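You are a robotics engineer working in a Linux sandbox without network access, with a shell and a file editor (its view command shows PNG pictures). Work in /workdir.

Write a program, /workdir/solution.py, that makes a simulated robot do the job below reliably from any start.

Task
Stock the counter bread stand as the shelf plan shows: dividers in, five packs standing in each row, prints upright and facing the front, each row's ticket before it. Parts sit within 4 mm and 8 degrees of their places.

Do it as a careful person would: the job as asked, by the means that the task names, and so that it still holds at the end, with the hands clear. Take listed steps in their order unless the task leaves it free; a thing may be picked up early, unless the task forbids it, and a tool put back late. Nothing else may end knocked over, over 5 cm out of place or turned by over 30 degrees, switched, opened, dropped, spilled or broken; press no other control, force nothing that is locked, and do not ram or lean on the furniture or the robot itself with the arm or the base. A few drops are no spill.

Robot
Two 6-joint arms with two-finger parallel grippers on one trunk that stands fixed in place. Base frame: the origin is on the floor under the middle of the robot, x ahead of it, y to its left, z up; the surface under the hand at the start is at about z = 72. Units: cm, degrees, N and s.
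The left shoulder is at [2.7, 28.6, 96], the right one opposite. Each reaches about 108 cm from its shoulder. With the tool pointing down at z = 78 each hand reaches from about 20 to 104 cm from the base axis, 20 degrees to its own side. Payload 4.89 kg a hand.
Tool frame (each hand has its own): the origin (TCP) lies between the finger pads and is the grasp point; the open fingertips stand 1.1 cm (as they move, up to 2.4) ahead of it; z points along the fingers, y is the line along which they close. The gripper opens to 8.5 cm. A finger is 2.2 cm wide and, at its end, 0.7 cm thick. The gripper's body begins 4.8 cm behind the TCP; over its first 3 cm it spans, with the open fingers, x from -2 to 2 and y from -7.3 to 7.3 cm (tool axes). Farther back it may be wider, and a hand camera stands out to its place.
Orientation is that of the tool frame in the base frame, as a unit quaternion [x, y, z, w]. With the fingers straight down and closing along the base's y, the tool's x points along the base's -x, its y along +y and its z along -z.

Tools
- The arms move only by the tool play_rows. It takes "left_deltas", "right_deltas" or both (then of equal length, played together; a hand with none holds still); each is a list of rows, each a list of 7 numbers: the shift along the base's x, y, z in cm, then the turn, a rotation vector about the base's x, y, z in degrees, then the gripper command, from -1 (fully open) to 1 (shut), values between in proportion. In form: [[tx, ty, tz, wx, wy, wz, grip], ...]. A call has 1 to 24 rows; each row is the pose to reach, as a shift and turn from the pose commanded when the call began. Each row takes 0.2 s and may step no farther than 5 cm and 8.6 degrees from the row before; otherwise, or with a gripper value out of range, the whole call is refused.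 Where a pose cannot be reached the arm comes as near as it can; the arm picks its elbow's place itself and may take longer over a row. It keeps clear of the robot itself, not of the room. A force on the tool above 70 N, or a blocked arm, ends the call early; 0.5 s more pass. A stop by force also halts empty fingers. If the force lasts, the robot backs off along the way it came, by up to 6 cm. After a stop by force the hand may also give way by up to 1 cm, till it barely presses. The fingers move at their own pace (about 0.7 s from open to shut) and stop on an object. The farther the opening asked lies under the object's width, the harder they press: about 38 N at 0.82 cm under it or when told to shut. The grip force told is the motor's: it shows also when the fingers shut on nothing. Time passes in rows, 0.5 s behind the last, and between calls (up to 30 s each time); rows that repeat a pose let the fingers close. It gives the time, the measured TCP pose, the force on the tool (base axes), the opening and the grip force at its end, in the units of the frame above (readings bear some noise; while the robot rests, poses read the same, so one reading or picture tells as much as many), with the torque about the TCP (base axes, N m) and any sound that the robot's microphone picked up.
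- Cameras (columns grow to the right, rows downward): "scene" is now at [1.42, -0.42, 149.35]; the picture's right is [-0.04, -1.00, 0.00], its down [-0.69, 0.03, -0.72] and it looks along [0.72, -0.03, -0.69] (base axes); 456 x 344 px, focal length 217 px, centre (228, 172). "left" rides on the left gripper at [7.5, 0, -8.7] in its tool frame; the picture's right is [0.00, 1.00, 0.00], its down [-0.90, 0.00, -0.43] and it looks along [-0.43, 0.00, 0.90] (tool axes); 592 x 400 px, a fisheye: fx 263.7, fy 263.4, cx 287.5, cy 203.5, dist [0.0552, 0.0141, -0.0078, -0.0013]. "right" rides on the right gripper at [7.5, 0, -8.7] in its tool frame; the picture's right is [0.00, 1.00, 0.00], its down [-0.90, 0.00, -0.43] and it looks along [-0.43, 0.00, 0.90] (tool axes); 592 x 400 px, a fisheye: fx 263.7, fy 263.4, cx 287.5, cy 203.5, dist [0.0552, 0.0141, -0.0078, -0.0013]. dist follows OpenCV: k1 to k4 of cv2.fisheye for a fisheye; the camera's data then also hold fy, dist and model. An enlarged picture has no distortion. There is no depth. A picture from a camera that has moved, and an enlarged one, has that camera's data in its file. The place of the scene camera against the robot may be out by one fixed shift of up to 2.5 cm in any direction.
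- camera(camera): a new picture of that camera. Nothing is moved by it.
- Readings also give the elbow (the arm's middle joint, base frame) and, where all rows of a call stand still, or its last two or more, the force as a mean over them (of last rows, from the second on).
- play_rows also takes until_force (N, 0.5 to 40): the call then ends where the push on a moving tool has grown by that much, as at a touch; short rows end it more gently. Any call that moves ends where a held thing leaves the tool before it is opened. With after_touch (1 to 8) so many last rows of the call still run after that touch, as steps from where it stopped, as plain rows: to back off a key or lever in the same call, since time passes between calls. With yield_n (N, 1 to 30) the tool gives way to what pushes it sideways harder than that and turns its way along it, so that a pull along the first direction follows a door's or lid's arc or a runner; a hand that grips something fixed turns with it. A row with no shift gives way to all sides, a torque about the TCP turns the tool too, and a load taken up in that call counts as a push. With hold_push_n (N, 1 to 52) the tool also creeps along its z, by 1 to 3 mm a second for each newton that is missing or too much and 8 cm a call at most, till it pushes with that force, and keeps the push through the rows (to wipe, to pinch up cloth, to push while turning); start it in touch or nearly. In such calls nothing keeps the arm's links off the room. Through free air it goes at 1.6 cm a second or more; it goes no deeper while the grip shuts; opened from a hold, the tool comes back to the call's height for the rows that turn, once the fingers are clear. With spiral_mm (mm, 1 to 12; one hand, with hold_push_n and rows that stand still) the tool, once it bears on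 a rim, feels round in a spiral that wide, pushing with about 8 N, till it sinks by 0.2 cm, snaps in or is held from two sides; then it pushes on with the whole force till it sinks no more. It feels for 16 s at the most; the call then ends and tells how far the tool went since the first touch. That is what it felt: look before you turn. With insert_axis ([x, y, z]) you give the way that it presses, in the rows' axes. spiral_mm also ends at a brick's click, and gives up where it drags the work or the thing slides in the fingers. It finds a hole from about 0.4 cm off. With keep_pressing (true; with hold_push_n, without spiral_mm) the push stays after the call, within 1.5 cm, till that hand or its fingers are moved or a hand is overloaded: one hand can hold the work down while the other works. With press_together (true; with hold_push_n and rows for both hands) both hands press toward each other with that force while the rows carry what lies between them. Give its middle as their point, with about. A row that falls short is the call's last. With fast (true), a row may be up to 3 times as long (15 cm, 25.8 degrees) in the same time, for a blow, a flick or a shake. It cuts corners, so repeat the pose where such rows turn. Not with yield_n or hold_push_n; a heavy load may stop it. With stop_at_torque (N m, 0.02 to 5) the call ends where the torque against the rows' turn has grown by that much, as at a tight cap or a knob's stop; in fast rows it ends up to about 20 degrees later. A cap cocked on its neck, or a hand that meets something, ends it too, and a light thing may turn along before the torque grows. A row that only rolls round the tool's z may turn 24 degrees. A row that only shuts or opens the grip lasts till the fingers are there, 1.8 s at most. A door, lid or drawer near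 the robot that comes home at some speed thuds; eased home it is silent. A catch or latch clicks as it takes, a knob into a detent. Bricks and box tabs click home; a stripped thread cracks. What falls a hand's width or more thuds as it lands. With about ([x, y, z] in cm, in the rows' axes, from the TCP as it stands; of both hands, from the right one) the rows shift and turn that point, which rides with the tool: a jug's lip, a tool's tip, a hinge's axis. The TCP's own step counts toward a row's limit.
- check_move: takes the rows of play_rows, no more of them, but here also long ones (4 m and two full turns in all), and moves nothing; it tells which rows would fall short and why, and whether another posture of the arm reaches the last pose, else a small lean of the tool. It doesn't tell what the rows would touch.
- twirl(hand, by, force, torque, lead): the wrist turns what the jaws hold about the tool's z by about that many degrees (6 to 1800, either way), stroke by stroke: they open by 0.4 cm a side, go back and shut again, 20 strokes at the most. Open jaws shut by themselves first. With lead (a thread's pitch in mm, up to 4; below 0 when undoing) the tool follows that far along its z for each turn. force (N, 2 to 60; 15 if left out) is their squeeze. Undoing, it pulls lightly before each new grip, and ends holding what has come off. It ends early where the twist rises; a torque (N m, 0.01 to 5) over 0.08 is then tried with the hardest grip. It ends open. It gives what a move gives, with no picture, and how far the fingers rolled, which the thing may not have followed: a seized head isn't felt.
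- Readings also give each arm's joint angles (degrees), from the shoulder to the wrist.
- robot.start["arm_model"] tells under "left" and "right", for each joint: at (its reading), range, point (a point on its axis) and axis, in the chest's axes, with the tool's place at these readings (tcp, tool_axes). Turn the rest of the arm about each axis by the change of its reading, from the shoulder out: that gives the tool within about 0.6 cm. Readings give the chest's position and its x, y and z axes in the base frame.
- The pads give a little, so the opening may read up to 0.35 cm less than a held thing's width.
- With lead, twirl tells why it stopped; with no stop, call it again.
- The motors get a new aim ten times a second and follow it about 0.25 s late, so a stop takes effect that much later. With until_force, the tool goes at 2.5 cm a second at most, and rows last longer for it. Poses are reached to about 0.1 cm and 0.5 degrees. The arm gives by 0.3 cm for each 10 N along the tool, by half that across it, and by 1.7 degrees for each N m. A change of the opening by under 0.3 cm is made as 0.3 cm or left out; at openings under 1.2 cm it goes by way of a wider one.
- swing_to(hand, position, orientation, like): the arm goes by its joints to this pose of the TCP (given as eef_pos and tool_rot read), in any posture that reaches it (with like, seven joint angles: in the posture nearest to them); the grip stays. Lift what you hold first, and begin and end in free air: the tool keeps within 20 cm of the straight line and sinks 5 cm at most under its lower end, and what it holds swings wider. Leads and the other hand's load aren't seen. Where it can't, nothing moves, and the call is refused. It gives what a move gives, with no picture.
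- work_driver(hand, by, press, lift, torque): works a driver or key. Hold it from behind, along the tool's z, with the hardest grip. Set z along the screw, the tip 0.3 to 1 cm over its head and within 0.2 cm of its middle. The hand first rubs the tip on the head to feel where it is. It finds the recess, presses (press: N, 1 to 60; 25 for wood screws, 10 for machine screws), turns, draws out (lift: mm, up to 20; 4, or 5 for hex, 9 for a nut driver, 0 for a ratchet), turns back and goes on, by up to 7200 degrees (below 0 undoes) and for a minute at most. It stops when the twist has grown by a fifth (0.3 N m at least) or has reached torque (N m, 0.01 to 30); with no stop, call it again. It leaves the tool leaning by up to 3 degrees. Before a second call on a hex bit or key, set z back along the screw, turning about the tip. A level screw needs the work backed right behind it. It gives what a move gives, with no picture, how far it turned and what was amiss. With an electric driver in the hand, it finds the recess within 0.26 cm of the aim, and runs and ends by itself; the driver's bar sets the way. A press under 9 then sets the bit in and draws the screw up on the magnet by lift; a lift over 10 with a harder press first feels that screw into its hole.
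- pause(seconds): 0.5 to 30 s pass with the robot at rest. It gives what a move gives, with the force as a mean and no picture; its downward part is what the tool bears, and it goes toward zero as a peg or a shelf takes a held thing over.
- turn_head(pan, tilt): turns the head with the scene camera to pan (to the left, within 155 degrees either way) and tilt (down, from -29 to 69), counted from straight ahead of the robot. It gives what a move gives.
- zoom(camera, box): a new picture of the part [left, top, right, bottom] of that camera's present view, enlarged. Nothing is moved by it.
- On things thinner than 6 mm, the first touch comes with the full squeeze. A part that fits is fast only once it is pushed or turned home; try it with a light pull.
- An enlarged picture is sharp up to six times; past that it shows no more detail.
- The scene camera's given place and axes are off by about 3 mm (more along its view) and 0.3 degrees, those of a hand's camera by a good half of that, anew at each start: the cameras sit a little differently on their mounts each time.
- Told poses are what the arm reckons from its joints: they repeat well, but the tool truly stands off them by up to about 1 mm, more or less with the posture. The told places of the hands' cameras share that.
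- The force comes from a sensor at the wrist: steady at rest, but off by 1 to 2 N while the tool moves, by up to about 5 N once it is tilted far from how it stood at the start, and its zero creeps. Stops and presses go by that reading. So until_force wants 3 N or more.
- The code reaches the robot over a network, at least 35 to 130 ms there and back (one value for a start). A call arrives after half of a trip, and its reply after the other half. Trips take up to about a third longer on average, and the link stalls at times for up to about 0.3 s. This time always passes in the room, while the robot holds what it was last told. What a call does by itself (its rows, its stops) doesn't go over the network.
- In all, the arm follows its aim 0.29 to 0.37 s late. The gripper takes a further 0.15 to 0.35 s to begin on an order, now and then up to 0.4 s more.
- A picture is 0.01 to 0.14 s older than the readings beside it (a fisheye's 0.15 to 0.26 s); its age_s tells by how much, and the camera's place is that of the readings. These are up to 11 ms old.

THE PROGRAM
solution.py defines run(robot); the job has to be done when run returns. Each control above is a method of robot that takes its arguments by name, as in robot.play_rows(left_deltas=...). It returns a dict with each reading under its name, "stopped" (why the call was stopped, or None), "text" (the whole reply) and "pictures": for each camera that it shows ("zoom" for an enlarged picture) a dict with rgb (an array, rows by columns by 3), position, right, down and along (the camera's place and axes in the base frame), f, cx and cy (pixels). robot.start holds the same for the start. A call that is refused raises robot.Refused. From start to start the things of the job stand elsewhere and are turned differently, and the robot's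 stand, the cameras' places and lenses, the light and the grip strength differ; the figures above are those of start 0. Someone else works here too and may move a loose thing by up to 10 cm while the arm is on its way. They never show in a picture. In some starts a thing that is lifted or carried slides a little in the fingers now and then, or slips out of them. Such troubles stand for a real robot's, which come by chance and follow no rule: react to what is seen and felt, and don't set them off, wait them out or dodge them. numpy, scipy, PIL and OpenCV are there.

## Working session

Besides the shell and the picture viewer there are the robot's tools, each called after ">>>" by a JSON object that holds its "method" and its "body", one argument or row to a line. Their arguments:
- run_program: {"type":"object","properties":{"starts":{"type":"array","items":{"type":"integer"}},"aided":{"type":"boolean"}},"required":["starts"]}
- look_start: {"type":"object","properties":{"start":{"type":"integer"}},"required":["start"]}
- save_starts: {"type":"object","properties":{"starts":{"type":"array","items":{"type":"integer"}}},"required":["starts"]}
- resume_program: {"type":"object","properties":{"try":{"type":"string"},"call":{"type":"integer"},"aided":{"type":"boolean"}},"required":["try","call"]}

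Start 0 reads:
time_s: 0.0
left_eef_pos: [61.61, 14.42, 107.25]
left_tool_rot: [0.0, 1.0, 0.0, 0.0]
left_wrist_force: [0.0, 0.0, 0.0]
left_ft_torque: [0.0, 0.0, 0.0]
left_opening: 8.53
left_grasp_force: 0.0
left_joint angles: [13.9, 16.1, 0.0, 81.8, 97.9, 90.0, 13.9]
left_elbow: [17.32, 38.51, 136.78]
right_eef_pos: [58.76, -35.37, 97.95]
right_tool_rot: [0.0, 1.0, 0.0, 0.0]
right_wrist_force: [0.0, 0.0, 0.0]
right_ft_torque: [0.0, 0.0, 0.0]
right_opening: 8.53
right_grasp_force: 0.1
right_joint angles: [-7.4, 7.7, 0.0, 106.3, 114.0, 90.0, -7.4]
right_elbow: [11.71, -42.0, 138.11]
chest position: [-0.01, -0.0, 95.98]
chest axes: [[1.0, -0.0004, 0.0], [0.0004, 1.0, 0.0], [0.0, 0.0, 1.0]]
head pan, tilt: [-2.4, 43.8]
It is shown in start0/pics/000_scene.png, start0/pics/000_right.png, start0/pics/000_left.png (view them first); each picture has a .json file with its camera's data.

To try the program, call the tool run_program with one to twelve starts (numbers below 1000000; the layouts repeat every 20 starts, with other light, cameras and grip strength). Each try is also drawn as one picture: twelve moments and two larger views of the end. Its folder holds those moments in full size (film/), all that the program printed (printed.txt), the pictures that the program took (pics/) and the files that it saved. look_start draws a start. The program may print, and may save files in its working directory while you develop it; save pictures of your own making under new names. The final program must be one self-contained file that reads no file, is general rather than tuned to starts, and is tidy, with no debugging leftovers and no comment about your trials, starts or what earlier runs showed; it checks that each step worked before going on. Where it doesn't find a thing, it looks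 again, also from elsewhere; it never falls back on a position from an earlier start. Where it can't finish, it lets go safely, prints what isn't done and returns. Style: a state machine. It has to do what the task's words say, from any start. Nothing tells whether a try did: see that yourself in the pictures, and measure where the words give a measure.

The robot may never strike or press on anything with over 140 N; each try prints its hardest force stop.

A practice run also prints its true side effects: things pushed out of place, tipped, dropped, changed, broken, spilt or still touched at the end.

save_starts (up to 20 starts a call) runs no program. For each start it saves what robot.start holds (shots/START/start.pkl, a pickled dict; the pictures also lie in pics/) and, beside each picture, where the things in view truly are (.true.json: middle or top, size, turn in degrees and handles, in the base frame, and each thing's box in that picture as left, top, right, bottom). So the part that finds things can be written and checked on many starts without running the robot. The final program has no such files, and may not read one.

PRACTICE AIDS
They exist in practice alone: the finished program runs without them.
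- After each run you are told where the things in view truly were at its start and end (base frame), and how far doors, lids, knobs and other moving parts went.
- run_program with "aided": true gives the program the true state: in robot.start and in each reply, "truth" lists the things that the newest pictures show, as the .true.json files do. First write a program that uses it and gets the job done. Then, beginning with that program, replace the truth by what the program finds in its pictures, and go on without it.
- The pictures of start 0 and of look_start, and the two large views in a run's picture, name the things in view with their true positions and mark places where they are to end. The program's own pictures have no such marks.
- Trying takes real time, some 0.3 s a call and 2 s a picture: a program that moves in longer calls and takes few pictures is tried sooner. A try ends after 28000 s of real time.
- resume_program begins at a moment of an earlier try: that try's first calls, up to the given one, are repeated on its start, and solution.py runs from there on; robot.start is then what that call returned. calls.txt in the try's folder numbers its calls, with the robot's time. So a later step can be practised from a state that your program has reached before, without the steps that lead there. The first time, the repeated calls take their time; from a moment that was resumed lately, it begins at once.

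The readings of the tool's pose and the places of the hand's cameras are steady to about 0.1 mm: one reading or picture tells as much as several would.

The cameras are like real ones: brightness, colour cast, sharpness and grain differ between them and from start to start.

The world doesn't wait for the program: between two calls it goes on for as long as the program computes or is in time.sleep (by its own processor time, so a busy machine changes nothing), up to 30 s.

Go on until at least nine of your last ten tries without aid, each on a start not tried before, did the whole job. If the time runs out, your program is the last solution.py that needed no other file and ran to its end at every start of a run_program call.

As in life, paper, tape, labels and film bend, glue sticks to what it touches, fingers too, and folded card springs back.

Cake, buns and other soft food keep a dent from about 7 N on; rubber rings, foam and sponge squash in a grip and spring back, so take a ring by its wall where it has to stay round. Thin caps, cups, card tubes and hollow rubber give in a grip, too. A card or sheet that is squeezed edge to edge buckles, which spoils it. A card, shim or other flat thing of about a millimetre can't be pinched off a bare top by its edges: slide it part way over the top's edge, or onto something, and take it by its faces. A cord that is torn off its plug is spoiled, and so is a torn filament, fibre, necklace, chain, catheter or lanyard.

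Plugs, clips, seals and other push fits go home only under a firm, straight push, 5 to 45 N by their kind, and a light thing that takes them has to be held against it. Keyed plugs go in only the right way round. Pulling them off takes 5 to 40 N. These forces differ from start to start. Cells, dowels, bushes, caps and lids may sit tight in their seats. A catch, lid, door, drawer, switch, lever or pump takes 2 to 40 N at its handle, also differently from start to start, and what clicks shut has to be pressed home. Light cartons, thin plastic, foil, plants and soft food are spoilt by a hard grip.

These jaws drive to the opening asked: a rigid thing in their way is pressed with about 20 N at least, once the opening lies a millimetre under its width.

```bash
cd /workdir && ls -laR . | head -50 && cat start0/pics/*.json; nproc; free -g; python3 -c "import cv2, scipy, numpy; print(cv2.__version__, scipy.__version__, numpy.__version__)"
```

```text
.:
total 16
drwxr-xr-x  4 agent agent 4096 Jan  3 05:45 .
drwxr-xr-x 22 root  root  4096 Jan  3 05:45 ..
drwxr-xr-x  2 agent agent 4096 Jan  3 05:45 pics
drwxr-xr-x  3 agent agent 4096 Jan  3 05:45 start0

./pics:
total 8
drwxr-xr-x 2 agent agent 4096 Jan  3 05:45 .
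drwxr-xr-x 4 agent agent 4096 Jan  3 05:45 ..

./start0:
total 12
drwxr-xr-x 3 agent agent 4096 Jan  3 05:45 .
drwxr-xr-x 4 agent agent 4096 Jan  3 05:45 ..
drwxr-xr-x 2 agent agent 4096 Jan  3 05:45 pics

./start0/pics:
total 968
drwxr-xr-x 2 agent agent   4096 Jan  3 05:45 .
drwxr-xr-x 3 agent agent   4096 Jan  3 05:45 ..
-rw-r--r-- 1 agent agent    272 Jan  1  1970 000_left.json
-rw-r--r-- 1 agent agent 394700 Jan  1  1970 000_left.png
-rw-r--r-- 1 agent agent    273 Jan  1  1970 000_right.json
-rw-r--r-- 1 agent agent 301331 Jan  1  1970 000_right.png
-rw-r--r-- 1 agent agent    195 Jan  1  1970 000_scene.json
-rw-r--r-- 1 agent agent 269022 Jan  1  1970 000_scene.png
{"position": [54.13, 14.51, 116.02], "right": [0.0008, 1.0, -0.0011], "down": [0.9027, -0.0002, 0.4303], "along": [0.4303, -0.0012, -0.9027], "f": 263.7, "cx": 287.5, "cy": 203.5, "fy": 263.4, "dist": [0.0552, 0.0141, -0.0078, -0.0013], "model": "fisheye", "age_s": 0.243}{"position": [51.45, -35.32, 106.62], "right": [0.0009, 1.0, -0.0006], "down": [0.9027, -0.0005, 0.4303], "along": [0.4303, -0.0009, -0.9027], "f": 263.7, "cx": 287.5, "cy": 203.5, "fy": 263.4, "dist": [0.0552, 0.0141, -0.0078, -0.0013], "model": "fisheye", "age_s": 0.221}{"position": [1.42, -0.42, 149.35], "right": [-0.0419, -0.9991, 0.0], "down": [-0.6911, 0.029, -0.7222], "along": [0.7216, -0.0303, -0.6917], "f": 217.2, "cx": 228.0, "cy": 172.0, "age_s": 0.018}2
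               total        used        free      shared  buff/cache   available
Mem:               3           0           3           0           0           3
Swap:              0           0           0
4.12.0 1.16.1 2.3.5
```

View /workdir/start0/pics/000_scene.png

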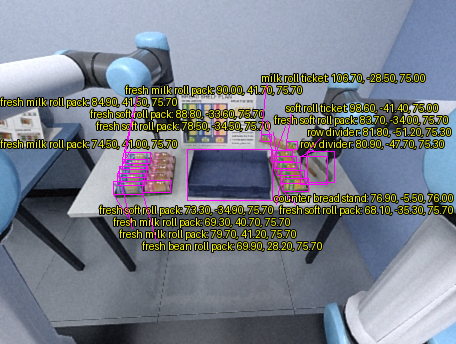

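View /workdir/start0/pics/000_right.png

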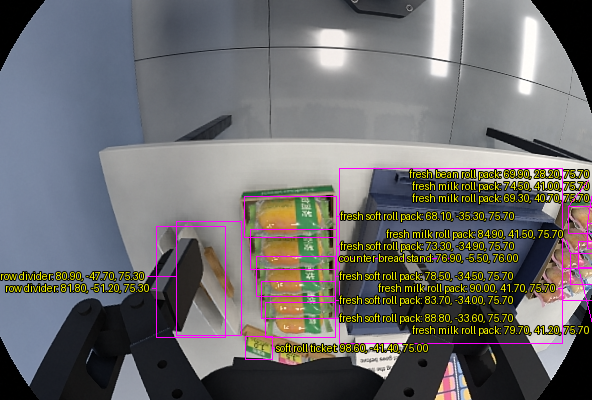

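View /workdir/start0/pics/000_left.png

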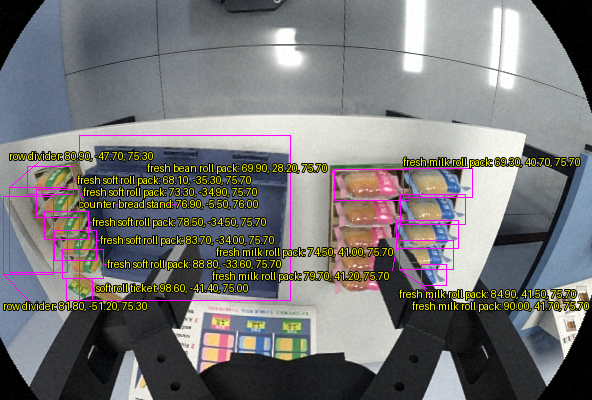

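>>> {"method": "save_starts", "body": {
  "starts": [0,1,2,3,4,5,6,7,8,9,10,11,12,13,14,15,16,17,18,19]
}}

```text
shots/0: start.pkl, pics/000_scene.true.json, pics/000_right.true.json, pics/000_left.true.json
shots/1: start.pkl, pics/000_scene.true.json, pics/000_right.true.json, pics/000_left.true.json
shots/2: start.pkl, pics/000_scene.true.json, pics/000_right.true.json, pics/000_left.true.json
shots/3: start.pkl, pics/000_scene.true.json, pics/000_right.true.json, pics/000_left.true.json
shots/4: start.pkl, pics/000_scene.true.json, pics/000_right.true.json, pics/000_left.true.json
shots/5: start.pkl, pics/000_scene.true.json, pics/000_right.true.json, pics/000_left.true.json
shots/6: start.pkl, pics/000_scene.true.json, pics/000_right.true.json, pics/000_left.true.json
shots/7: start.pkl, pics/000_scene.true.json, pics/000_right.true.json, pics/000_left.true.json
shots/8: start.pkl, pics/000_scene.true.json, pics/000_right.true.json, pics/000_left.true.json
shots/9: start.pkl, pics/000_scene.true.json, pics/000_right.true.json, pics/000_left.true.json
shots/10: start.pkl, pics/000_scene.true.json, pics/000_right.true.json, pics/000_left.true.json
shots/11: start.pkl, pics/000_scene.true.json, pics/000_right.true.json, pics/000_left.true.json
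shots/12: start.pkl, pics/000_scene.true.json, pics/000_right.true.json, pics/000_left.true.json
shots/13: start.pkl, pics/000_scene.true.json, pics/000_right.true.json, pics/000_left.true.json
shots/14: start.pkl, pics/000_scene.true.json, pics/000_right.true.json, pics/000_left.true.json
shots/15: start.pkl, pics/000_scene.true.json, pics/000_right.true.json, pics/000_left.true.json
shots/16: start.pkl, pics/000_scene.true.json, pics/000_right.true.json, pics/000_left.true.json
shots/17: start.pkl, pics/000_scene.true.json, pics/000_right.true.json, pics/000_left.true.json
shots/18: start.pkl, pics/000_scene.true.json, pics/000_right.true.json, pics/000_left.true.json
shots/19: start.pkl, pics/000_scene.true.json, pics/000_right.true.json, pics/000_left.true.json
```

>>> {"method": "look_start", "body": {
  "start": 1
}}

```text
time_s: 0.0
left_eef_pos: [58.81, 13.94, 101.36]
left_tool_rot: [-0.001, 1.0, -0.001, 0.0]
left_wrist_force: [0.0, 0.0, 0.0]
left_ft_torque: [0.0, 0.0, 0.0]
left_opening: 8.51
left_grasp_force: 0.1
left_joint angles: [15.0, 14.7, 0.0, 92.4, 107.2, 89.9, 15.1]
left_elbow: [16.2, 38.5, 137.08]
right_eef_pos: [51.44, -32.32, 105.47]
right_tool_rot: [0.0, 1.0, 0.0, 0.0]
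right_wrist_force: [0.0, 0.0, 0.0]
right_ft_torque: [0.0, 0.0, 0.0]
right_opening: 8.51
right_grasp_force: 0.1
right_joint angles: [-4.7, -5.1, 0.0, 107.8, 102.8, 90.0, -4.7]
right_elbow: [2.3, -41.0, 138.3]
chest position: [0.0, 0.01, 96.01]
chest axes: [[1.0, 0.0, 0.0], [0.0, 1.0, 0.0], [0.0, 0.0, 1.0]]
head pan, tilt: [-1.8, 36.5]
pictures: runs/002_start1/pics/000_scene.png, runs/002_start1/pics/000_right.png, runs/002_start1/pics/000_left.png
```

```bash
cd /workdir && ls shots/0/pics; for f in shots/0/pics/*.true.json; do echo $f; cat $f; echo; done; python3 -c "
import pickle
d=pickle.load(open('shots/0/start.pkl','rb'))
for k,v in d.items():
    if k=='pictures':
        for c,p in v.items(): print(c,{a:(b if a!='rgb' else b.shape) for a,b in p.items()})
    else: print(k,v)
"
```

```text
000_left.json
000_left.png
000_left.true.json
000_right.json
000_right.png
000_right.true.json
000_scene.json
000_scene.png
000_scene.true.json
shots/0/pics/000_left.true.json
{"time_s": 0.0, "things": [{"name": "counter bread stand", "centre": [76.9, -5.5, 76.0], "size": [38.2, 26.1, 8.1], "yaw": -95.0, "tilt": 0, "foot_top_z": [72.0, 80.1], "box": [79, 135, 290, 300]}, {"name": "row divider", "centre": [80.9, -47.7, 75.3], "size": [0.3, 21.7, 5.0], "yaw": -74.0, "tilt": 0, "foot_top_z": [72.8, 77.8], "box": [9, 187, 67, 272]}, {"name": "row divider", "centre": [81.8, -51.2, 75.3], "size": [0.3, 21.7, 5.0], "yaw": -74.0, "tilt": 0, "foot_top_z": [72.8, 77.8], "box": [3, 196, 53, 274]}, {"name": "fresh soft roll pack", "centre": [68.1, -35.3, 75.7], "size": [11.7, 6.6, 3.6], "yaw": -86.0, "tilt": 75, "foot_top_z": [72.0, 79.4], "box": [27, 166, 73, 194]}, {"name": "fresh soft roll pack", "centre": [73.3, -34.9, 75.7], "size": [11.7, 6.6, 3.6], "yaw": -86.0, "tilt": 76, "foot_top_z":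 [72.0, 79.4], "box": [36, 189, 79, 217]}, {"name": "fresh soft roll pack", "centre": [78.5, -34.5, 75.7], "size": [11.7, 6.6, 3.6], "yaw": -86.0, "tilt": 75, "foot_top_z": [72.0, 79.4], "box": [44, 211, 88, 239]}, {"name": "fresh soft roll pack", "centre": [83.7, -34.0, 75.7], "size": [11.7, 6.6, 3.6], "yaw": -86.0, "tilt": 75, "foot_top_z": [72.0, 79.4], "box": [54, 230, 96, 260]}, {"name": "fresh soft roll pack", "centre": [88.8, -33.6, 75.7], "size": [11.7, 6.6, 3.6], "yaw": -86.0, "tilt": 75, "foot_top_z": [72.0, 79.4], "box": [62, 249, 103, 278]}, {"name": "soft roll ticket", "centre": [98.6, -41.4, 75.0], "size": [5.6, 0.4, 4.4], "yaw": -122.0, "tilt": 0, "foot_top_z": [72.8, 77.2], "box": [66, 278, 92, 300]}, {"name": "fresh milk roll pack", "centre": [69.3, 40.7, 75.7], "size": [11.7, 6.6, 3.6], "yaw": -88.0, "tilt": 76, "foot_top_z": [72.1, 79.4], "box": [403, 168, 472, 197]}, {"name": "fresh milk roll pack", "centre": [74.5, 41.0, 75.7], "size": [11.7, 6.6, 3.6], "yaw": -88.0, "tilt": 75, "foot_top_z": [72.0, 79.4], "box": [400, 194, 465, 224]}, {"name": "fresh milk roll pack", "centre": [79.7, 41.2, 75.7], "size": [11.7, 6.6, 3.6], "yaw": -88.0, "tilt": 76, "foot_top_z": [72.1, 79.4], "box": [396, 220, 458, 248]}, {"name": "fresh milk roll pack", "centre": [84.9, 41.5, 75.7], "size": [11.7, 6.6, 3.6], "yaw": -88.0, "tilt": 76, "foot_top_z": [72.0, 79.4], "box": [399, 240, 453, 269]}, {"name": "fresh milk roll pack", "centre": [90.0, 41.7, 75.7], "size": [11.7, 6.6, 3.6], "yaw": -88.0, "tilt": 74, "foot_top_z": [72.0, 79.4], "box": [421, 264, 446, 285]}, {"name": "milk roll ticket", "centre": [106.7, -28.5, 75.0], "size": [5.6, 0.4, 4.4], "yaw": -122.0, "tilt": 0, "foot_top_z": [72.8, 77.2]}, {"name": "fresh bean roll pack", "centre": [69.9, 28.2, 75.7], "size":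 [11.7, 6.6, 3.6], "yaw": -88.0, "tilt": 76, "foot_top_z": [72.1, 79.4], "box": [334, 169, 409, 200]}]}
shots/0/pics/000_right.true.json
{"time_s": 0.0, "things": [{"name": "counter bread stand", "centre": [76.9, -5.5, 76.0], "size": [38.2, 26.1, 8.1], "yaw": -95.0, "tilt": 0, "foot_top_z": [72.0, 80.1], "box": [339, 168, 562, 343]}, {"name": "row divider", "centre": [80.9, -47.7, 75.3], "size": [0.3, 21.7, 5.0], "yaw": -74.0, "tilt": 0, "foot_top_z": [72.8, 77.8], "box": [176, 221, 241, 335]}, {"name": "row divider", "centre": [81.8, -51.2, 75.3], "size": [0.3, 21.7, 5.0], "yaw": -74.0, "tilt": 0, "foot_top_z": [72.8, 77.8], "box": [156, 226, 225, 337]}, {"name": "fresh soft roll pack", "centre": [68.1, -35.3, 75.7], "size": [11.7, 6.6, 3.6], "yaw": -86.0, "tilt": 75, "foot_top_z": [72.0, 79.4], "box": [244, 196, 336, 237]}, {"name": "fresh soft roll pack", "centre": [73.3, -34.9, 75.7], "size": [11.7, 6.6, 3.6], "yaw": -86.0, "tilt": 76, "foot_top_z": [72.0, 79.4], "box": [250, 229, 336, 269]}, {"name": "fresh soft roll pack", "centre": [78.5, -34.5, 75.7], "size": [11.7, 6.6, 3.6], "yaw": -86.0, "tilt": 75, "foot_top_z": [72.0, 79.4], "box": [256, 256, 335, 296]}, {"name": "fresh soft roll pack", "centre": [83.7, -34.0, 75.7], "size": [11.7, 6.6, 3.6], "yaw": -86.0, "tilt": 75, "foot_top_z": [72.0, 79.4], "box": [261, 281, 335, 318]}, {"name": "fresh soft roll pack", "centre": [88.8, -33.6, 75.7], "size": [11.7, 6.6, 3.6], "yaw": -86.0, "tilt": 75, "foot_top_z": [72.0, 79.4], "box": [265, 302, 335, 337]}, {"name": "soft roll ticket", "centre": [98.6, -41.4, 75.0], "size": [5.6, 0.4, 4.4], "yaw": -122.0, "tilt": 0, "foot_top_z": [72.8, 77.2], "box": [245, 336, 272, 359]}, {"name": "fresh milk roll pack", "centre": [69.3, 40.7, 75.7], "size": [11.7, 6.6, 3.6], "yaw": -88.0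, "tilt": 76, "foot_top_z": [72.1, 79.4], "box": [595, 204, 609, 227]}, {"name": "fresh milk roll pack", "centre": [74.5, 41.0, 75.7], "size": [11.7, 6.6, 3.6], "yaw": -88.0, "tilt": 75, "foot_top_z": [72.0, 79.4], "box": [587, 223, 608, 248]}, {"name": "fresh milk roll pack", "centre": [79.7, 41.2, 75.7], "size": [11.7, 6.6, 3.6], "yaw": -88.0, "tilt": 76, "foot_top_z": [72.1, 79.4], "box": [578, 241, 607, 267]}, {"name": "fresh milk roll pack", "centre": [84.9, 41.5, 75.7], "size": [11.7, 6.6, 3.6], "yaw": -88.0, "tilt": 76, "foot_top_z": [72.0, 79.4], "box": [570, 253, 605, 284]}, {"name": "fresh milk roll pack", "centre": [90.0, 41.7, 75.7], "size": [11.7, 6.6, 3.6], "yaw": -88.0, "tilt": 74, "foot_top_z": [72.0, 79.4], "box": [562, 268, 597, 300]}, {"name": "milk roll ticket", "centre": [106.7, -28.5, 75.0], "size": [5.6, 0.4, 4.4], "yaw": -122.0, "tilt": 0, "foot_top_z": [72.8, 77.2]}, {"name": "fresh bean roll pack", "centre": [69.9, 28.2, 75.7], "size": [11.7, 6.6, 3.6], "yaw": -88.0, "tilt": 76, "foot_top_z": [72.1, 79.4], "box": [568, 206, 608, 233]}]}
shots/0/pics/000_scene.true.json
{"time_s": 0.0, "things": [{"name": "counter bread stand", "centre": [76.9, -5.5, 76.0], "size": [38.2, 26.1, 8.1], "yaw": -95.0, "tilt": 0, "foot_top_z": [72.0, 80.1], "box": [187, 149, 272, 200]}, {"name": "row divider", "centre": [80.9, -47.7, 75.3], "size": [0.3, 21.7, 5.0], "yaw": -74.0, "tilt": 0, "foot_top_z": [72.8, 77.8], "box": [300, 156, 327, 184]}, {"name": "row divider", "centre": [81.8, -51.2, 75.3], "size": [0.3, 21.7, 5.0], "yaw": -74.0, "tilt": 0, "foot_top_z": [72.8, 77.8], "box": [307, 151, 334, 182]}, {"name": "fresh soft roll pack", "centre": [68.1, -35.3, 75.7], "size": [11.7, 6.6, 3.6], "yaw": -86.0, "tilt": 75, "foot_top_z": [72.0, 79.4], "box": [283, 178,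 308, 191]}, {"name": "fresh soft roll pack", "centre": [73.3, -34.9, 75.7], "size": [11.7, 6.6, 3.6], "yaw": -86.0, "tilt": 76, "foot_top_z": [72.0, 79.4], "box": [280, 170, 304, 183]}, {"name": "fresh soft roll pack", "centre": [78.5, -34.5, 75.7], "size": [11.7, 6.6, 3.6], "yaw": -86.0, "tilt": 75, "foot_top_z": [72.0, 79.4], "box": [277, 162, 300, 175]}, {"name": "fresh soft roll pack", "centre": [83.7, -34.0, 75.7], "size": [11.7, 6.6, 3.6], "yaw": -86.0, "tilt": 75, "foot_top_z": [72.0, 79.4], "box": [274, 156, 296, 168]}, {"name": "fresh soft roll pack", "centre": [88.8, -33.6, 75.7], "size": [11.7, 6.6, 3.6], "yaw": -86.0, "tilt": 75, "foot_top_z": [72.0, 79.4], "box": [271, 150, 292, 161]}, {"name": "soft roll ticket", "centre": [98.6, -41.4, 75.0], "size": [5.6, 0.4, 4.4], "yaw": -122.0, "tilt": 0, "foot_top_z": [72.8, 77.2], "box": [286, 141, 297, 149]}, {"name": "fresh milk roll pack", "centre": [69.3, 40.7, 75.7], "size": [11.7, 6.6, 3.6], "yaw": -88.0, "tilt": 76, "foot_top_z": [72.1, 79.4], "box": [113, 181, 142, 194]}, {"name": "fresh milk roll pack", "centre": [74.5, 41.0, 75.7], "size": [11.7, 6.6, 3.6], "yaw": -88.0, "tilt": 75, "foot_top_z": [72.0, 79.4], "box": [117, 173, 144, 185]}, {"name": "fresh milk roll pack", "centre": [79.7, 41.2, 75.7], "size": [11.7, 6.6, 3.6], "yaw": -88.0, "tilt": 76, "foot_top_z": [72.1, 79.4], "box": [119, 166, 146, 177]}, {"name": "fresh milk roll pack", "centre": [84.9, 41.5, 75.7], "size": [11.7, 6.6, 3.6], "yaw": -88.0, "tilt": 76, "foot_top_z": [72.0, 79.4], "box": [122, 159, 147, 169]}, {"name": "fresh milk roll pack", "centre": [90.0, 41.7, 75.7], "size": [11.7, 6.6, 3.6], "yaw": -88.0, "tilt": 74, "foot_top_z": [72.0, 79.4], "box": [125, 152, 150, 163]}, {"name": "milk roll ticket", "centre": [106.7, -28.5, 75.0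], "size": [5.6, 0.4, 4.4], "yaw": -122.0, "tilt": 0, "foot_top_z": [72.8, 77.2], "box": [261, 134, 271, 141]}, {"name": "fresh bean roll pack", "centre": [69.9, 28.2, 75.7], "size": [11.7, 6.6, 3.6], "yaw": -88.0, "tilt": 76, "foot_top_z": [72.1, 79.4], "box": [142, 180, 170, 192]}]}
stopped None
text time_s: 0.0
left_eef_pos: [61.61, 14.42, 107.25]
left_tool_rot: [0.0, 1.0, 0.0, 0.0]
left_wrist_force: [0.0, 0.0, 0.0]
left_ft_torque: [0.0, 0.0, 0.0]
left_opening: 8.53
left_grasp_force: 0.0
left_joint angles: [13.9, 16.1, 0.0, 81.8, 97.9, 90.0, 13.9]
left_elbow: [17.32, 38.51, 136.78]
right_eef_pos: [58.76, -35.37, 97.95]
right_tool_rot: [0.0, 1.0, 0.0, 0.0]
right_wrist_force: [0.0, 0.0, 0.0]
right_ft_torque: [0.0, 0.0, 0.0]
right_opening: 8.53
right_grasp_force: 0.1
right_joint angles: [-7.4, 7.7, 0.0, 106.3, 114.0, 90.0, -7.4]
right_elbow: [11.71, -42.0, 138.11]
chest position: [-0.01, -0.0, 95.98]
chest axes: [[1.0, -0.0004, 0.0], [0.0004, 1.0, 0.0], [0.0, 0.0, 1.0]]
head pan, tilt: [-2.4, 43.8]
time_s 0.0
left_eef_pos [61.61, 14.42, 107.25]
left_tool_rot [0.0, 1.0, 0.0, 0.0]
left_wrist_force [0.0, 0.0, 0.0]
left_ft_torque [0.0, 0.0, 0.0]
left_opening 8.53
left_grasp_force 0.0
left_joint angles [13.9, 16.1, 0.0, 81.8, 97.9, 90.0, 13.9]
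left_elbow [17.32, 38.51, 136.78]
right_eef_pos [58.76, -35.37, 97.95]
right_tool_rot [0.0, 1.0, 0.0, 0.0]
right_wrist_force [0.0, 0.0, 0.0]
right_ft_torque [0.0, 0.0, 0.0]
right_opening 8.53
right_grasp_force 0.1
right_joint angles [-7.4, 7.7, 0.0, 106.3, 114.0, 90.0, -7.4]
right_elbow [11.71, -42.0, 138.11]
chest position [-0.01, -0.0, 95.98]
chest axes [[1.0, -0.0004, 0.0], [0.0004, 1.0, 0.0], [0.0, 0.0, 1.0]]
head pan, tilt [-2.4, 43.8]
scene {'position': array([  1.42,  -0.42, 149.35]), 'right': array([-0.0419, -0.9991,  0.    ]), 'down': array([-0.6911,  0.029 , -0.7222]), 'along': array([ 0.7216, -0.0303, -0.6917]), 'f': 217.2, 'cx': 228.0, 'cy': 172.0, 'age_s': 0.018, 'rgb': (344, 456, 3)}
right {'position': array([ 51.45, -35.32, 106.62]), 'right': array([ 9.e-04,  1.e+00, -6.e-04]), 'down': array([ 9.027e-01, -5.000e-04,  4.303e-01]), 'along': array([ 4.303e-01, -9.000e-04, -9.027e-01]), 'f': 263.7, 'cx': 287.5, 'cy': 203.5, 'fy': 263.4, 'dist': array([ 0.0552,  0.0141, -0.0078, -0.0013]), 'model': 'fisheye', 'age_s': 0.221, 'rgb': (400, 592, 3)}
left {'position': array([ 54.13,  14.51, 116.02]), 'right': array([ 8.0e-04,  1.0e+00, -1.1e-03]), 'down': array([ 9.027e-01, -2.000e-04,  4.303e-01]), 'along': array([ 0.4303, -0.0012, -0.9027]), 'f': 263.7, 'cx': 287.5, 'cy': 203.5, 'fy': 263.4, 'dist': array([ 0.0552,  0.0141, -0.0078, -0.0013]), 'model': 'fisheye', 'age_s': 0.243, 'rgb': (400, 592, 3)}
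arm_model {'left': {'at': [13.89, 16.06, 0.0, 81.83, 97.89, 89.97, 13.9], 'range': [[-170.0, 170.0], [-95.0, 112.0], [0.0, 0.0], [2.0, 164.0], [-66.0, 273.0], [-170.0, 170.0], [-175.0, 175.0]], 'point': [[6.0, 42.0, 0.0], [2.69, 28.6, 0.0], [2.69, 28.6, 0.0], [17.25, 38.5, 40.84], [54.94, 29.18, 35.46], [51.89, 16.85, 35.46], [61.6, 14.44, 25.46]], 'axis': [[0.0, 0.0, -1.0], [0.2401, 0.9708, 0.0], [0.0, 0.0, 0.0], [0.2401, 0.9708, 0.0], [-0.2401, -0.9708, 0.0], [0.9708, -0.2401, -0.0001], [0.0002, 0.0005, 1.0]], 'slides': [False, False, False, False, False, False, False], 'tcp': [61.59, 14.44, 11.25], 'tool_axes': [[-1.0, -0.0002, 0.0002], [-0.0002, 1.0, -0.0005], [-0.0002, -0.0005, -1.0]]}, 'right': {'at': [-7.39, 7.69, 0.0, 106.34, 114.01, 90.01, -7.38], 'range': [[-170.0, 170.0], [-95.0, 112.0], [0.0, 0.0], [2.0, 164.0], [-66.0, 273.0], [-170.0, 170.0], [-175.0, 175.0]], 'point': [[6.0, -42.0, 0.0], [7.77, -28.31, 0.0], [7.77, -28.31, 0.0], [11.73, -42.04, 42.12], [47.24, -46.64, 26.15], [48.87, -34.05, 26.15], [58.78, -35.33, 16.15]], 'axis': [[0.0, 0.0, 1.0], [0.1286, 0.9917, 0.0], [0.0, 0.0, 0.0], [0.1286, 0.9917, 0.0], [-0.1286, -0.9917, 0.0], [-0.9917, 0.1286, 0.0004], [-0.0004, -0.0001, -1.0]], 'slides': [False, False, False, False, False, False, False], 'tcp': [58.78, -35.34, 1.95], 'tool_axes': [[-1.0, 0.0001, 0.0004], [0.0001, 1.0, -0.0001], [-0.0004, -0.0001, -1.0]]}}
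```

View /workdir/runs/002_start1/pics/000_scene.png

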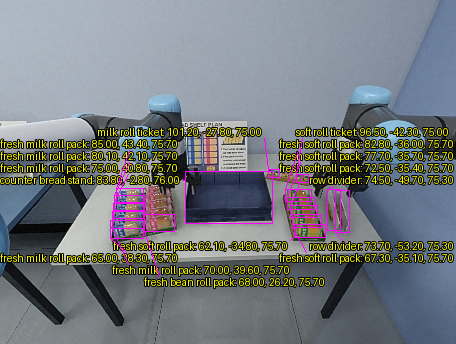

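```bash
cd /workdir && mkdir -p dev && cat > dev/summ.py <<'E'
import json,pickle
for s in range(20):
    d=pickle.load(open(f'shots/{s}/start.pkl','rb'))
    T={}
    allt=[]
    for c in ('scene','left','right'):
        for t in json.load(open(f'shots/{s}/pics/000_{c}.true.json'))['things']:
            k=(t['name'],tuple(t['centre']))
            if k not in T: T[k]=t
    print('==',s,d['left_eef_pos'],d['right_eef_pos'],d['head pan, tilt'],d['chest position'])
    seen={}
    for (n,c),t in T.items():
        seen[n]=seen.get(n,0)+1
        if 'pack' in n and seen[n] not in(1,5): continue
        print('  ',n,c,t['size'],t['yaw'],t['tilt'],t['foot_top_z'])
E
python3 dev/summ.py | head -150
python3 - <<'E'
import pickle,numpy as np
from PIL import Image
ims=[pickle.load(open(f'/workdir/shots/{s}/start.pkl','rb'))['pictures']['scene']['rgb'][70:270,70:390] for s in range(20)]
Image.fromarray(np.vstack([np.hstack(ims[i*4:i*4+4]) for i in range(5)])).save('/workdir/dev/all.png')
E
```

```text
== 0 [61.61, 14.42, 107.25] [58.76, -35.37, 97.95] [-2.4, 43.8] [-0.01, -0.0, 95.98]
   counter bread stand (76.9, -5.5, 76.0) [38.2, 26.1, 8.1] -95.0 0 [72.0, 80.1]
   row divider (80.9, -47.7, 75.3) [0.3, 21.7, 5.0] -74.0 0 [72.8, 77.8]
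   row divider (81.8, -51.2, 75.3) [0.3, 21.7, 5.0] -74.0 0 [72.8, 77.8]
   fresh soft roll pack (68.1, -35.3, 75.7) [11.7, 6.6, 3.6] -86.0 75 [72.0, 79.4]
   fresh soft roll pack (88.8, -33.6, 75.7) [11.7, 6.6, 3.6] -86.0 75 [72.0, 79.4]
   soft roll ticket (98.6, -41.4, 75.0) [5.6, 0.4, 4.4] -122.0 0 [72.8, 77.2]
   fresh milk roll pack (69.3, 40.7, 75.7) [11.7, 6.6, 3.6] -88.0 76 [72.1, 79.4]
   fresh milk roll pack (90.0, 41.7, 75.7) [11.7, 6.6, 3.6] -88.0 74 [72.0, 79.4]
   milk roll ticket (106.7, -28.5, 75.0) [5.6, 0.4, 4.4] -122.0 0 [72.8, 77.2]
   fresh bean roll pack (69.9, 28.2, 75.7) [11.7, 6.6, 3.6] -88.0 76 [72.1, 79.4]
== 1 [58.81, 13.94, 101.36] [51.44, -32.32, 105.47] [-1.8, 36.5] [0.0, 0.01, 96.01]
   counter bread stand (83.8, -2.8, 76.0) [38.2, 26.1, 8.1] -90.0 0 [72.0, 80.1]
   row divider (74.5, -49.7, 75.3) [0.3, 21.7, 5.0] -102.0 0 [72.8, 77.8]
   row divider (73.7, -53.2, 75.3) [0.3, 21.7, 5.0] -102.0 0 [72.8, 77.8]
   fresh soft roll pack (62.1, -34.8, 75.7) [11.7, 6.6, 3.6] -94.0 75 [72.0, 79.4]
   fresh soft roll pack (82.8, -36.0, 75.7) [11.7, 6.6, 3.6] -94.0 75 [72.0, 79.4]
   soft roll ticket (96.5, -42.3, 75.0) [5.6, 0.4, 4.4] -108.0 0 [72.8, 77.2]
   fresh milk roll pack (65.0, 38.3, 75.7) [11.7, 6.6, 3.6] -76.0 76 [72.1, 79.4]
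   fresh milk roll pack (85.0, 43.4, 75.7) [11.7, 6.6, 3.6] -77.0 74 [72.0, 79.4]
   milk roll ticket (101.2, -27.8, 75.0) [5.6, 0.4, 4.4] -108.0 0 [72.8, 77.2]
   fresh bean roll pack (68.0, 26.2, 75.7) [11.7, 6.6, 3.6] -76.0 76 [72.1, 79.4]
== 2 [56.78, 20.8, 107.03] [55.13, -33.85, 102.33] [0.0, 45.6] [-0.0, 0.01, 96.01]
   counter bread stand (71.9, 0.8, 76.0) [38.2, 26.1, 8.1] -93.0 0 [72.0, 80.1]
   row divider (71.8, -44.5, 75.3) [0.3, 21.7, 5.0] -78.0 0 [72.8, 77.8]
   row divider (72.5, -48.0, 75.3) [0.3, 21.7, 5.0] -78.0 0 [72.8, 77.8]
   fresh soft roll pack (59.1, -28.6, 75.7) [11.7, 6.6, 3.6] -96.0 75 [72.0, 79.4]
   fresh soft roll pack (79.7, -30.4, 75.7) [11.7, 6.6, 3.6] -96.0 75 [72.0, 79.4]
   soft roll ticket (89.2, -46.0, 75.0) [5.6, 0.4, 4.4] -92.0 0 [72.8, 77.2]
   fresh milk roll pack (73.2, 46.4, 75.7) [11.7, 6.6, 3.6] -102.0 76 [72.1, 79.4]
   fresh milk roll pack (93.5, 42.3, 75.7) [11.7, 6.6, 3.6] -103.0 74 [72.0, 79.4]
   milk roll ticket (89.7, -30.8, 75.0) [5.6, 0.4, 4.4] -92.0 0 [72.8, 77.2]
   fresh bean roll pack (70.7, 34.2, 75.7) [11.7, 6.6, 3.6] -102.0 76 [72.1, 79.4]
== 3 [69.62, 30.4, 100.56] [65.36, -31.6, 103.74] [-0.2, 44.3] [0.0, 0.0, 95.99]
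   counter bread stand (82.2, 1.1, 76.0) [38.2, 26.1, 8.1] 170.0 0 [72.0, 80.1]
   row divider (79.6, -39.9, 75.3) [0.3, 21.7, 5.0] -81.0 0 [72.8, 77.8]
   row divider (80.1, -43.4, 75.3) [0.3, 21.7, 5.0] -81.0 0 [72.8, 77.8]
   fresh soft roll pack (67.1, -25.4, 75.7) [11.7, 6.6, 3.6] -87.0 75 [72.0, 79.4]
   fresh soft roll pack (87.7, -24.1, 75.7) [11.7, 6.6, 3.6] -87.0 75 [72.0, 79.4]
   soft roll ticket (98.0, -35.5, 75.0) [5.6, 0.4, 4.4] -123.0 0 [72.8, 77.2]
   fresh milk roll pack (73.0, 43.0, 75.7) [11.7, 6.6, 3.6] -91.0 76 [72.1, 79.4]
   fresh milk roll pack (93.7, 42.6, 75.7) [11.7, 6.6, 3.6] -92.0 74 [72.0, 79.4]
   milk roll ticket (106.3, -22.7, 75.0) [5.6, 0.4, 4.4] -123.0 0 [72.8, 77.2]
   fresh bean roll pack (72.7, 30.5, 75.7) [11.7, 6.6, 3.6] -91.0 76 [72.1, 79.4]
== 4 [52.7, 19.08, 102.28] [61.9, -31.3, 103.97] [-7.0, 42.5] [-0.01, -0.01, 96.01]
   counter bread stand (78.3, -0.5, 76.0) [38.2, 26.1, 8.1] -171.0 0 [72.0, 80.1]
   row divider (71.1, -39.1, 75.3) [0.3, 21.7, 5.0] -118.0 0 [72.8, 77.8]
   row divider (69.4, -42.3, 75.3) [0.3, 21.7, 5.0] -118.0 0 [72.8, 77.8]
   fresh soft roll pack (60.6, -24.9, 75.7) [11.7, 6.6, 3.6] -90.0 75 [72.0, 79.4]
   fresh soft roll pack (81.3, -24.6, 75.7) [11.7, 6.6, 3.6] -90.0 75 [72.0, 79.4]
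   soft roll ticket (95.4, -38.7, 75.0) [5.6, 0.4, 4.4] -86.0 0 [72.8, 77.2]
   fresh milk roll pack (71.6, 41.9, 75.7) [11.7, 6.6, 3.6] -82.0 76 [72.1, 79.4]
   fresh milk roll pack (92.1, 44.9, 75.7) [11.7, 6.6, 3.6] -83.0 74 [72.0, 79.4]
   milk roll ticket (94.3, -23.6, 75.0) [5.6, 0.4, 4.4] -86.0 0 [72.8, 77.2]
   fresh bean roll pack (73.4, 29.5, 75.7) [11.7, 6.6, 3.6] -82.0 76 [72.1, 79.4]
== 5 [55.56, 7.48, 102.81] [61.06, -37.5, 104.38] [-7.3, 45.6] [-0.0, 0.0, 95.99]
   counter bread stand (69.8, -16.0, 76.0) [38.2, 26.1, 8.1] -89.0 0 [72.0, 80.1]
   row divider (68.3, -59.9, 75.3) [0.3, 21.7, 5.0] -97.0 0 [72.8, 77.8]
   row divider (67.8, -63.5, 75.3) [0.3, 21.7, 5.0] -97.0 0 [72.8, 77.8]
   fresh soft roll pack (57.2, -45.5, 75.7) [11.7, 6.6, 3.6] -89.0 75 [72.0, 79.4]
   fresh soft roll pack (77.9, -45.1, 75.7) [11.7, 6.6, 3.6] -90.0 75 [72.0, 79.4]
   soft roll ticket (91.4, -56.3, 75.0) [5.6, 0.4, 4.4] -117.0 0 [72.8, 77.2]
   fresh milk roll pack (58.0, 25.9, 75.7) [11.7, 6.6, 3.6] -67.0 76 [72.1, 79.4]
   fresh milk roll pack (77.1, 34.1, 75.7) [11.7, 6.6, 3.6] -68.0 74 [72.0, 79.4]
   milk roll ticket (98.3, -42.8, 75.0) [5.6, 0.4, 4.4] -117.0 0 [72.8, 77.2]
   fresh bean roll pack (62.9, 14.4, 75.7) [11.7, 6.6, 3.6] -67.0 76 [72.1, 79.4]
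== 6 [66.92, 11.49, 98.16] [50.08, -25.03, 106.8] [-4.3, 45.8] [0.01, -0.01, 96.02]
   counter bread stand (72.2, -11.1, 76.0) [38.2, 26.1, 8.1] -88.0 0 [72.0, 80.1]
   row divider (73.4, -54.4, 75.3) [0.3, 21.7, 5.0] -71.0 0 [72.8, 77.8]
   row divider (74.6, -57.8, 75.3) [0.3, 21.7, 5.0] -71.0 0 [72.8, 77.8]
   fresh soft roll pack (63.5, -38.8, 75.7) [11.7, 6.6, 3.6] -90.0 75 [72.0, 79.4]
   fresh soft roll pack (84.2, -38.8, 75.7) [11.7, 6.6, 3.6] -91.0 75 [72.0, 79.4]
   soft roll ticket (92.9, -40.6, 75.0) [5.6, 0.4, 4.4] -83.0 0 [72.8, 77.2]
   fresh milk roll pack (76.3, 36.0, 75.7) [11.7, 6.6, 3.6] -102.0 76 [72.1, 79.4]
   fresh milk roll pack (96.6, 32.0, 75.7) [11.7, 6.6, 3.6] -102.0 74 [72.0, 79.4]
   milk roll ticket (91.1, -25.5, 75.0) [5.6, 0.4, 4.4] -83.0 0 [72.8, 77.2]
   fresh bean roll pack (73.8, 23.7, 75.7) [11.7, 6.6, 3.6] -102.0 76 [72.1, 79.4]
== 7 [64.24, 10.29, 102.4] [55.66, -40.54, 107.91] [-6.2, 46.1] [0.01, 0.0, 96.0]
   counter bread stand (70.8, -8.8, 76.0) [38.2, 26.1, 8.1] -93.0 0 [72.0, 80.1]
   row divider (68.4, -53.5, 75.3) [0.3, 21.7, 5.0] -70.0 0 [72.8, 77.8]
   row divider (69.6, -56.9, 75.3) [0.3, 21.7, 5.0] -70.0 0 [72.8, 77.8]
   fresh soft roll pack (59.9, -40.7, 75.7) [11.7, 6.6, 3.6] -88.0 75 [72.0, 79.4]
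   fresh soft roll pack (80.6, -39.6, 75.7) [11.7, 6.6, 3.6] -88.0 75 [72.0, 79.4]
   soft roll ticket (88.4, -49.8, 75.0) [5.6, 0.4, 4.4] -86.0 0 [72.8, 77.2]
   fresh milk roll pack (64.6, 37.5, 75.7) [11.7, 6.6, 3.6] -98.0 76 [72.1, 79.4]
   fresh milk roll pack (85.1, 34.8, 75.7) [11.7, 6.6, 3.6] -99.0 74 [72.0, 79.4]
   milk roll ticket (87.3, -34.6, 75.0) [5.6, 0.4, 4.4] -86.0 0 [72.8, 77.2]
   fresh bean roll pack (62.9, 25.1, 75.7) [11.7, 6.6, 3.6] -98.0 76 [72.1, 79.4]
== 8 [68.46, 28.46, 99.41] [52.28, -20.24, 99.85] [-3.4, 39.2] [-0.01, -0.0, 95.99]
   counter bread stand (71.2, 1.5, 76.0) [38.2, 26.1, 8.1] -87.0 0 [72.0, 80.1]
   row divider (72.1, -42.3, 75.3) [0.3, 21.7, 5.0] -95.0 0 [72.8, 77.8]
   row divider (71.8, -45.8, 75.3) [0.3, 21.7, 5.0] -95.0 0 [72.8, 77.8]
   fresh soft roll pack (59.4, -28.4, 75.7) [11.7, 6.6, 3.6] -98.0 75 [72.0, 79.4]
   fresh soft roll pack (79.9, -30.9, 75.7) [11.7, 6.6, 3.6] -98.0 75 [72.0, 79.4]
   soft roll ticket (90.6, -35.7, 75.0) [5.6, 0.4, 4.4] -89.0 0 [72.8, 77.2]
   fresh milk roll pack (62.7, 42.6, 75.7) [11.7, 6.6, 3.6] -72.0 76 [72.1, 79.4]
   fresh milk roll pack (82.3, 49.1, 75.7) [11.7, 6.6, 3.6] -72.0 74 [72.0, 79.4]
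   milk roll ticket (90.2, -20.5, 75.0) [5.6, 0.4, 4.4] -89.0 0 [72.8, 77.2]
   fresh bean roll pack (66.6, 30.7, 75.7) [11.7, 6.6, 3.6] -72.0 76 [72.1, 79.4]
== 9 [65.8, 18.63, 102.48] [61.39, -43.67, 98.03] [-6.7, 45.4] [0.0, 0.02, 95.99]
   counter bread stand (71.9, -9.7, 76.0) [38.2, 26.1, 8.1] -97.0 0 [72.0, 80.1]
   row divider (64.6, -49.4, 75.3) [0.3, 21.7, 5.0] -100.0 0 [72.8, 77.8]
   row divider (63.9, -52.9, 75.3) [0.3, 21.7, 5.0] -100.0 0 [72.8, 77.8]
   fresh soft roll pack (52.5, -39.0, 75.7) [11.7, 6.6, 3.6] -91.0 75 [72.0, 79.4]
   fresh soft roll pack (73.2, -39.3, 75.7) [11.7, 6.6, 3.6] -92.0 75 [72.0, 79.4]
   soft roll ticket (92.3, -51.2, 75.0) [5.6, 0.4, 4.4] -71.0 0 [72.8, 77.2]
   fresh milk roll pack (63.7, 32.5, 75.7) [11.7, 6.6, 3.6] -81.0 76 [72.1, 79.4]
   fresh milk roll pack (84.1, 35.8, 75.7) [11.7, 6.6, 3.6] -82.0 74 [72.0, 79.4]
   milk roll ticket (87.3, -36.9, 75.0) [5.6, 0.4, 4.4] -71.0 0 [72.8, 77.2]
   fresh bean roll pack (65.6, 20.1, 75.7) [11.7, 6.6, 3.6] -81.0 76 [72.1, 79.4]
== 10 [64.52, 5.3, 100.0] [44.31, -39.41, 104.75] [-8.6, 47.3] [-0.0, -0.0, 95.99]
   counter bread stand (70.6, -14.0, 76.0) [38.2, 26.1, 8.1] -96.0 0 [72.0, 80.1]
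   row divider (66.6, -53.9, 75.3) [0.3, 21.7, 5.0] -89.0 0 [72.8, 77.8]
   row divider (66.7, -57.5, 75.3) [0.3, 21.7, 5.0] -89.0 0 [72.8, 77.8]
   fresh soft roll pack (53.5, -43.8, 75.7) [11.7, 6.6, 3.6] -90.0 75 [72.0, 79.4]
   fresh soft roll pack (74.2, -43.8, 75.7) [11.7, 6.6, 3.6] -91.0 75 [72.0, 79.4]
   soft roll ticket (81.4, -58.9, 75.0) [5.6, 0.4, 4.4] -93.0 0 [72.8, 77.2]
   fresh milk roll pack (60.1, 27.3, 75.7) [11.7, 6.6, 3.6] -72.0 76 [72.1, 79.4]
   fresh milk roll pack (79.8, 33.7, 75.7) [11.7, 6.6, 3.6] -73.0 74 [72.0, 79.4]
   milk roll ticket (82.1, -43.7, 75.0) [5.6, 0.4, 4.4] -93.0 0 [72.8, 77.2]
   fresh bean roll pack (64.0, 15.4, 75.7) [11.7, 6.6, 3.6] -72.0 76 [72.1, 79.4]
== 11 [61.91, 17.82, 104.21] [59.2, -39.32, 107.02] [-2.6, 47.7] [-0.02, -0.01, 96.0]
   counter bread stand (70.8, -4.8, 76.0) [38.2, 26.1, 8.1] -91.0 0 [72.0, 80.1]
   row divider (63.6, -45.7, 75.3) [0.3, 21.7, 5.0] -85.0 0 [72.8, 77.8]
   row divider (63.9, -49.3, 75.3) [0.3, 21.7, 5.0] -85.0 0 [72.8, 77.8]
   fresh soft roll pack (58.1, -34.0, 75.7) [11.7, 6.6, 3.6] -90.0 75 [72.0, 79.4]
   fresh soft roll pack (78.8, -33.9, 75.7) [11.7, 6.6, 3.6] -91.0 75 [72.0, 79.4]
   soft roll ticket (89.3, -40.8, 75.0) [5.6, 0.4, 4.4] -93.0 0 [72.8, 77.2]
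   fresh milk roll pack (59.9, 38.4, 75.7) [11.7, 6.6, 3.6] -73.0 76 [72.1, 79.4]
   fresh milk roll pack (79.7, 44.4, 75.7) [11.7, 6.6, 3.6] -74.0 74 [72.0, 79.4]
   milk roll ticket (90.1, -25.6, 75.0) [5.6, 0.4, 4.4] -93.0 0 [72.8, 77.2]
   fresh bean roll pack (63.5, 26.4, 75.7) [11.7, 6.6, 3.6] -73.0 76 [72.1, 79.4]
== 12 [61.72, 19.93, 104.81] [56.73, -28.15, 100.24] [-1.6, 46.0] [-0.01, 0.0, 95.99]
   counter bread stand (76.5, 1.0, 76.0) [38.2, 26.1, 8.1] -90.0 0 [72.0, 80.1]
   row divider (71.3, -41.3, 75.3) [0.3, 21.7, 5.0] -108.0 0 [72.8, 77.8]
   row divider (70.2, -44.8, 75.3) [0.3, 21.7, 5.0] -108.0 0 [72.8, 77.8]
   fresh soft roll pack (58.0, -26.3, 75.7) [11.7, 6.6, 3.6] -96.0 75 [72.0, 79.4]
   fresh soft roll pack (78.6, -28.4, 75.7) [11.7, 6.6, 3.6] -97.0 75 [72.0, 79.4]
   soft roll ticket (86.6, -42.1, 75.0) [5.6, 0.4, 4.4] -96.0 0 [72.8, 77.2]
   fresh milk roll pack (65.0, 42.2, 75.7) [11.7, 6.6, 3.6] -72.0 76 [72.1, 79.4]
   fresh milk roll pack (84.6, 48.7, 75.7) [11.7, 6.6, 3.6] -72.0 74 [72.0, 79.4]
   milk roll ticket (88.2, -27.0, 75.0) [5.6, 0.4, 4.4] -96.0 0 [72.8, 77.2]
   fresh bean roll pack (68.9, 30.3, 75.7) [11.7, 6.6, 3.6] -72.0 76 [72.1, 79.4]
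== 13 [53.27, 17.69, 107.86] [67.19, -32.52, 102.46] [1.7, 47.2] [0.0, 0.0, 95.99]
   counter bread stand (73.4, 1.8, 76.0) [38.2, 26.1, 8.1] -87.0 0 [72.0, 80.1]
   row divider (64.5, -39.7, 75.3) [0.3, 21.7, 5.0] -93.0 0 [72.8, 77.8]
   row divider (64.3, -43.3, 75.3) [0.3, 21.7, 5.0] -93.0 0 [72.8, 77.8]
   fresh soft roll pack (54.2, -29.6, 75.7) [11.7, 6.6, 3.6] -86.0 75 [72.0, 79.4]
   fresh soft roll pack (74.9, -28.0, 75.7) [11.7, 6.6, 3.6] -86.0 75 [72.0, 79.4]
   soft roll ticket (83.7, -45.2, 75.0) [5.6, 0.4, 4.4] -98.0 0 [72.8, 77.2]Exception ignored on flushing sys.stdout:
BrokenPipeError: [Errno 32] Broken pipe
```

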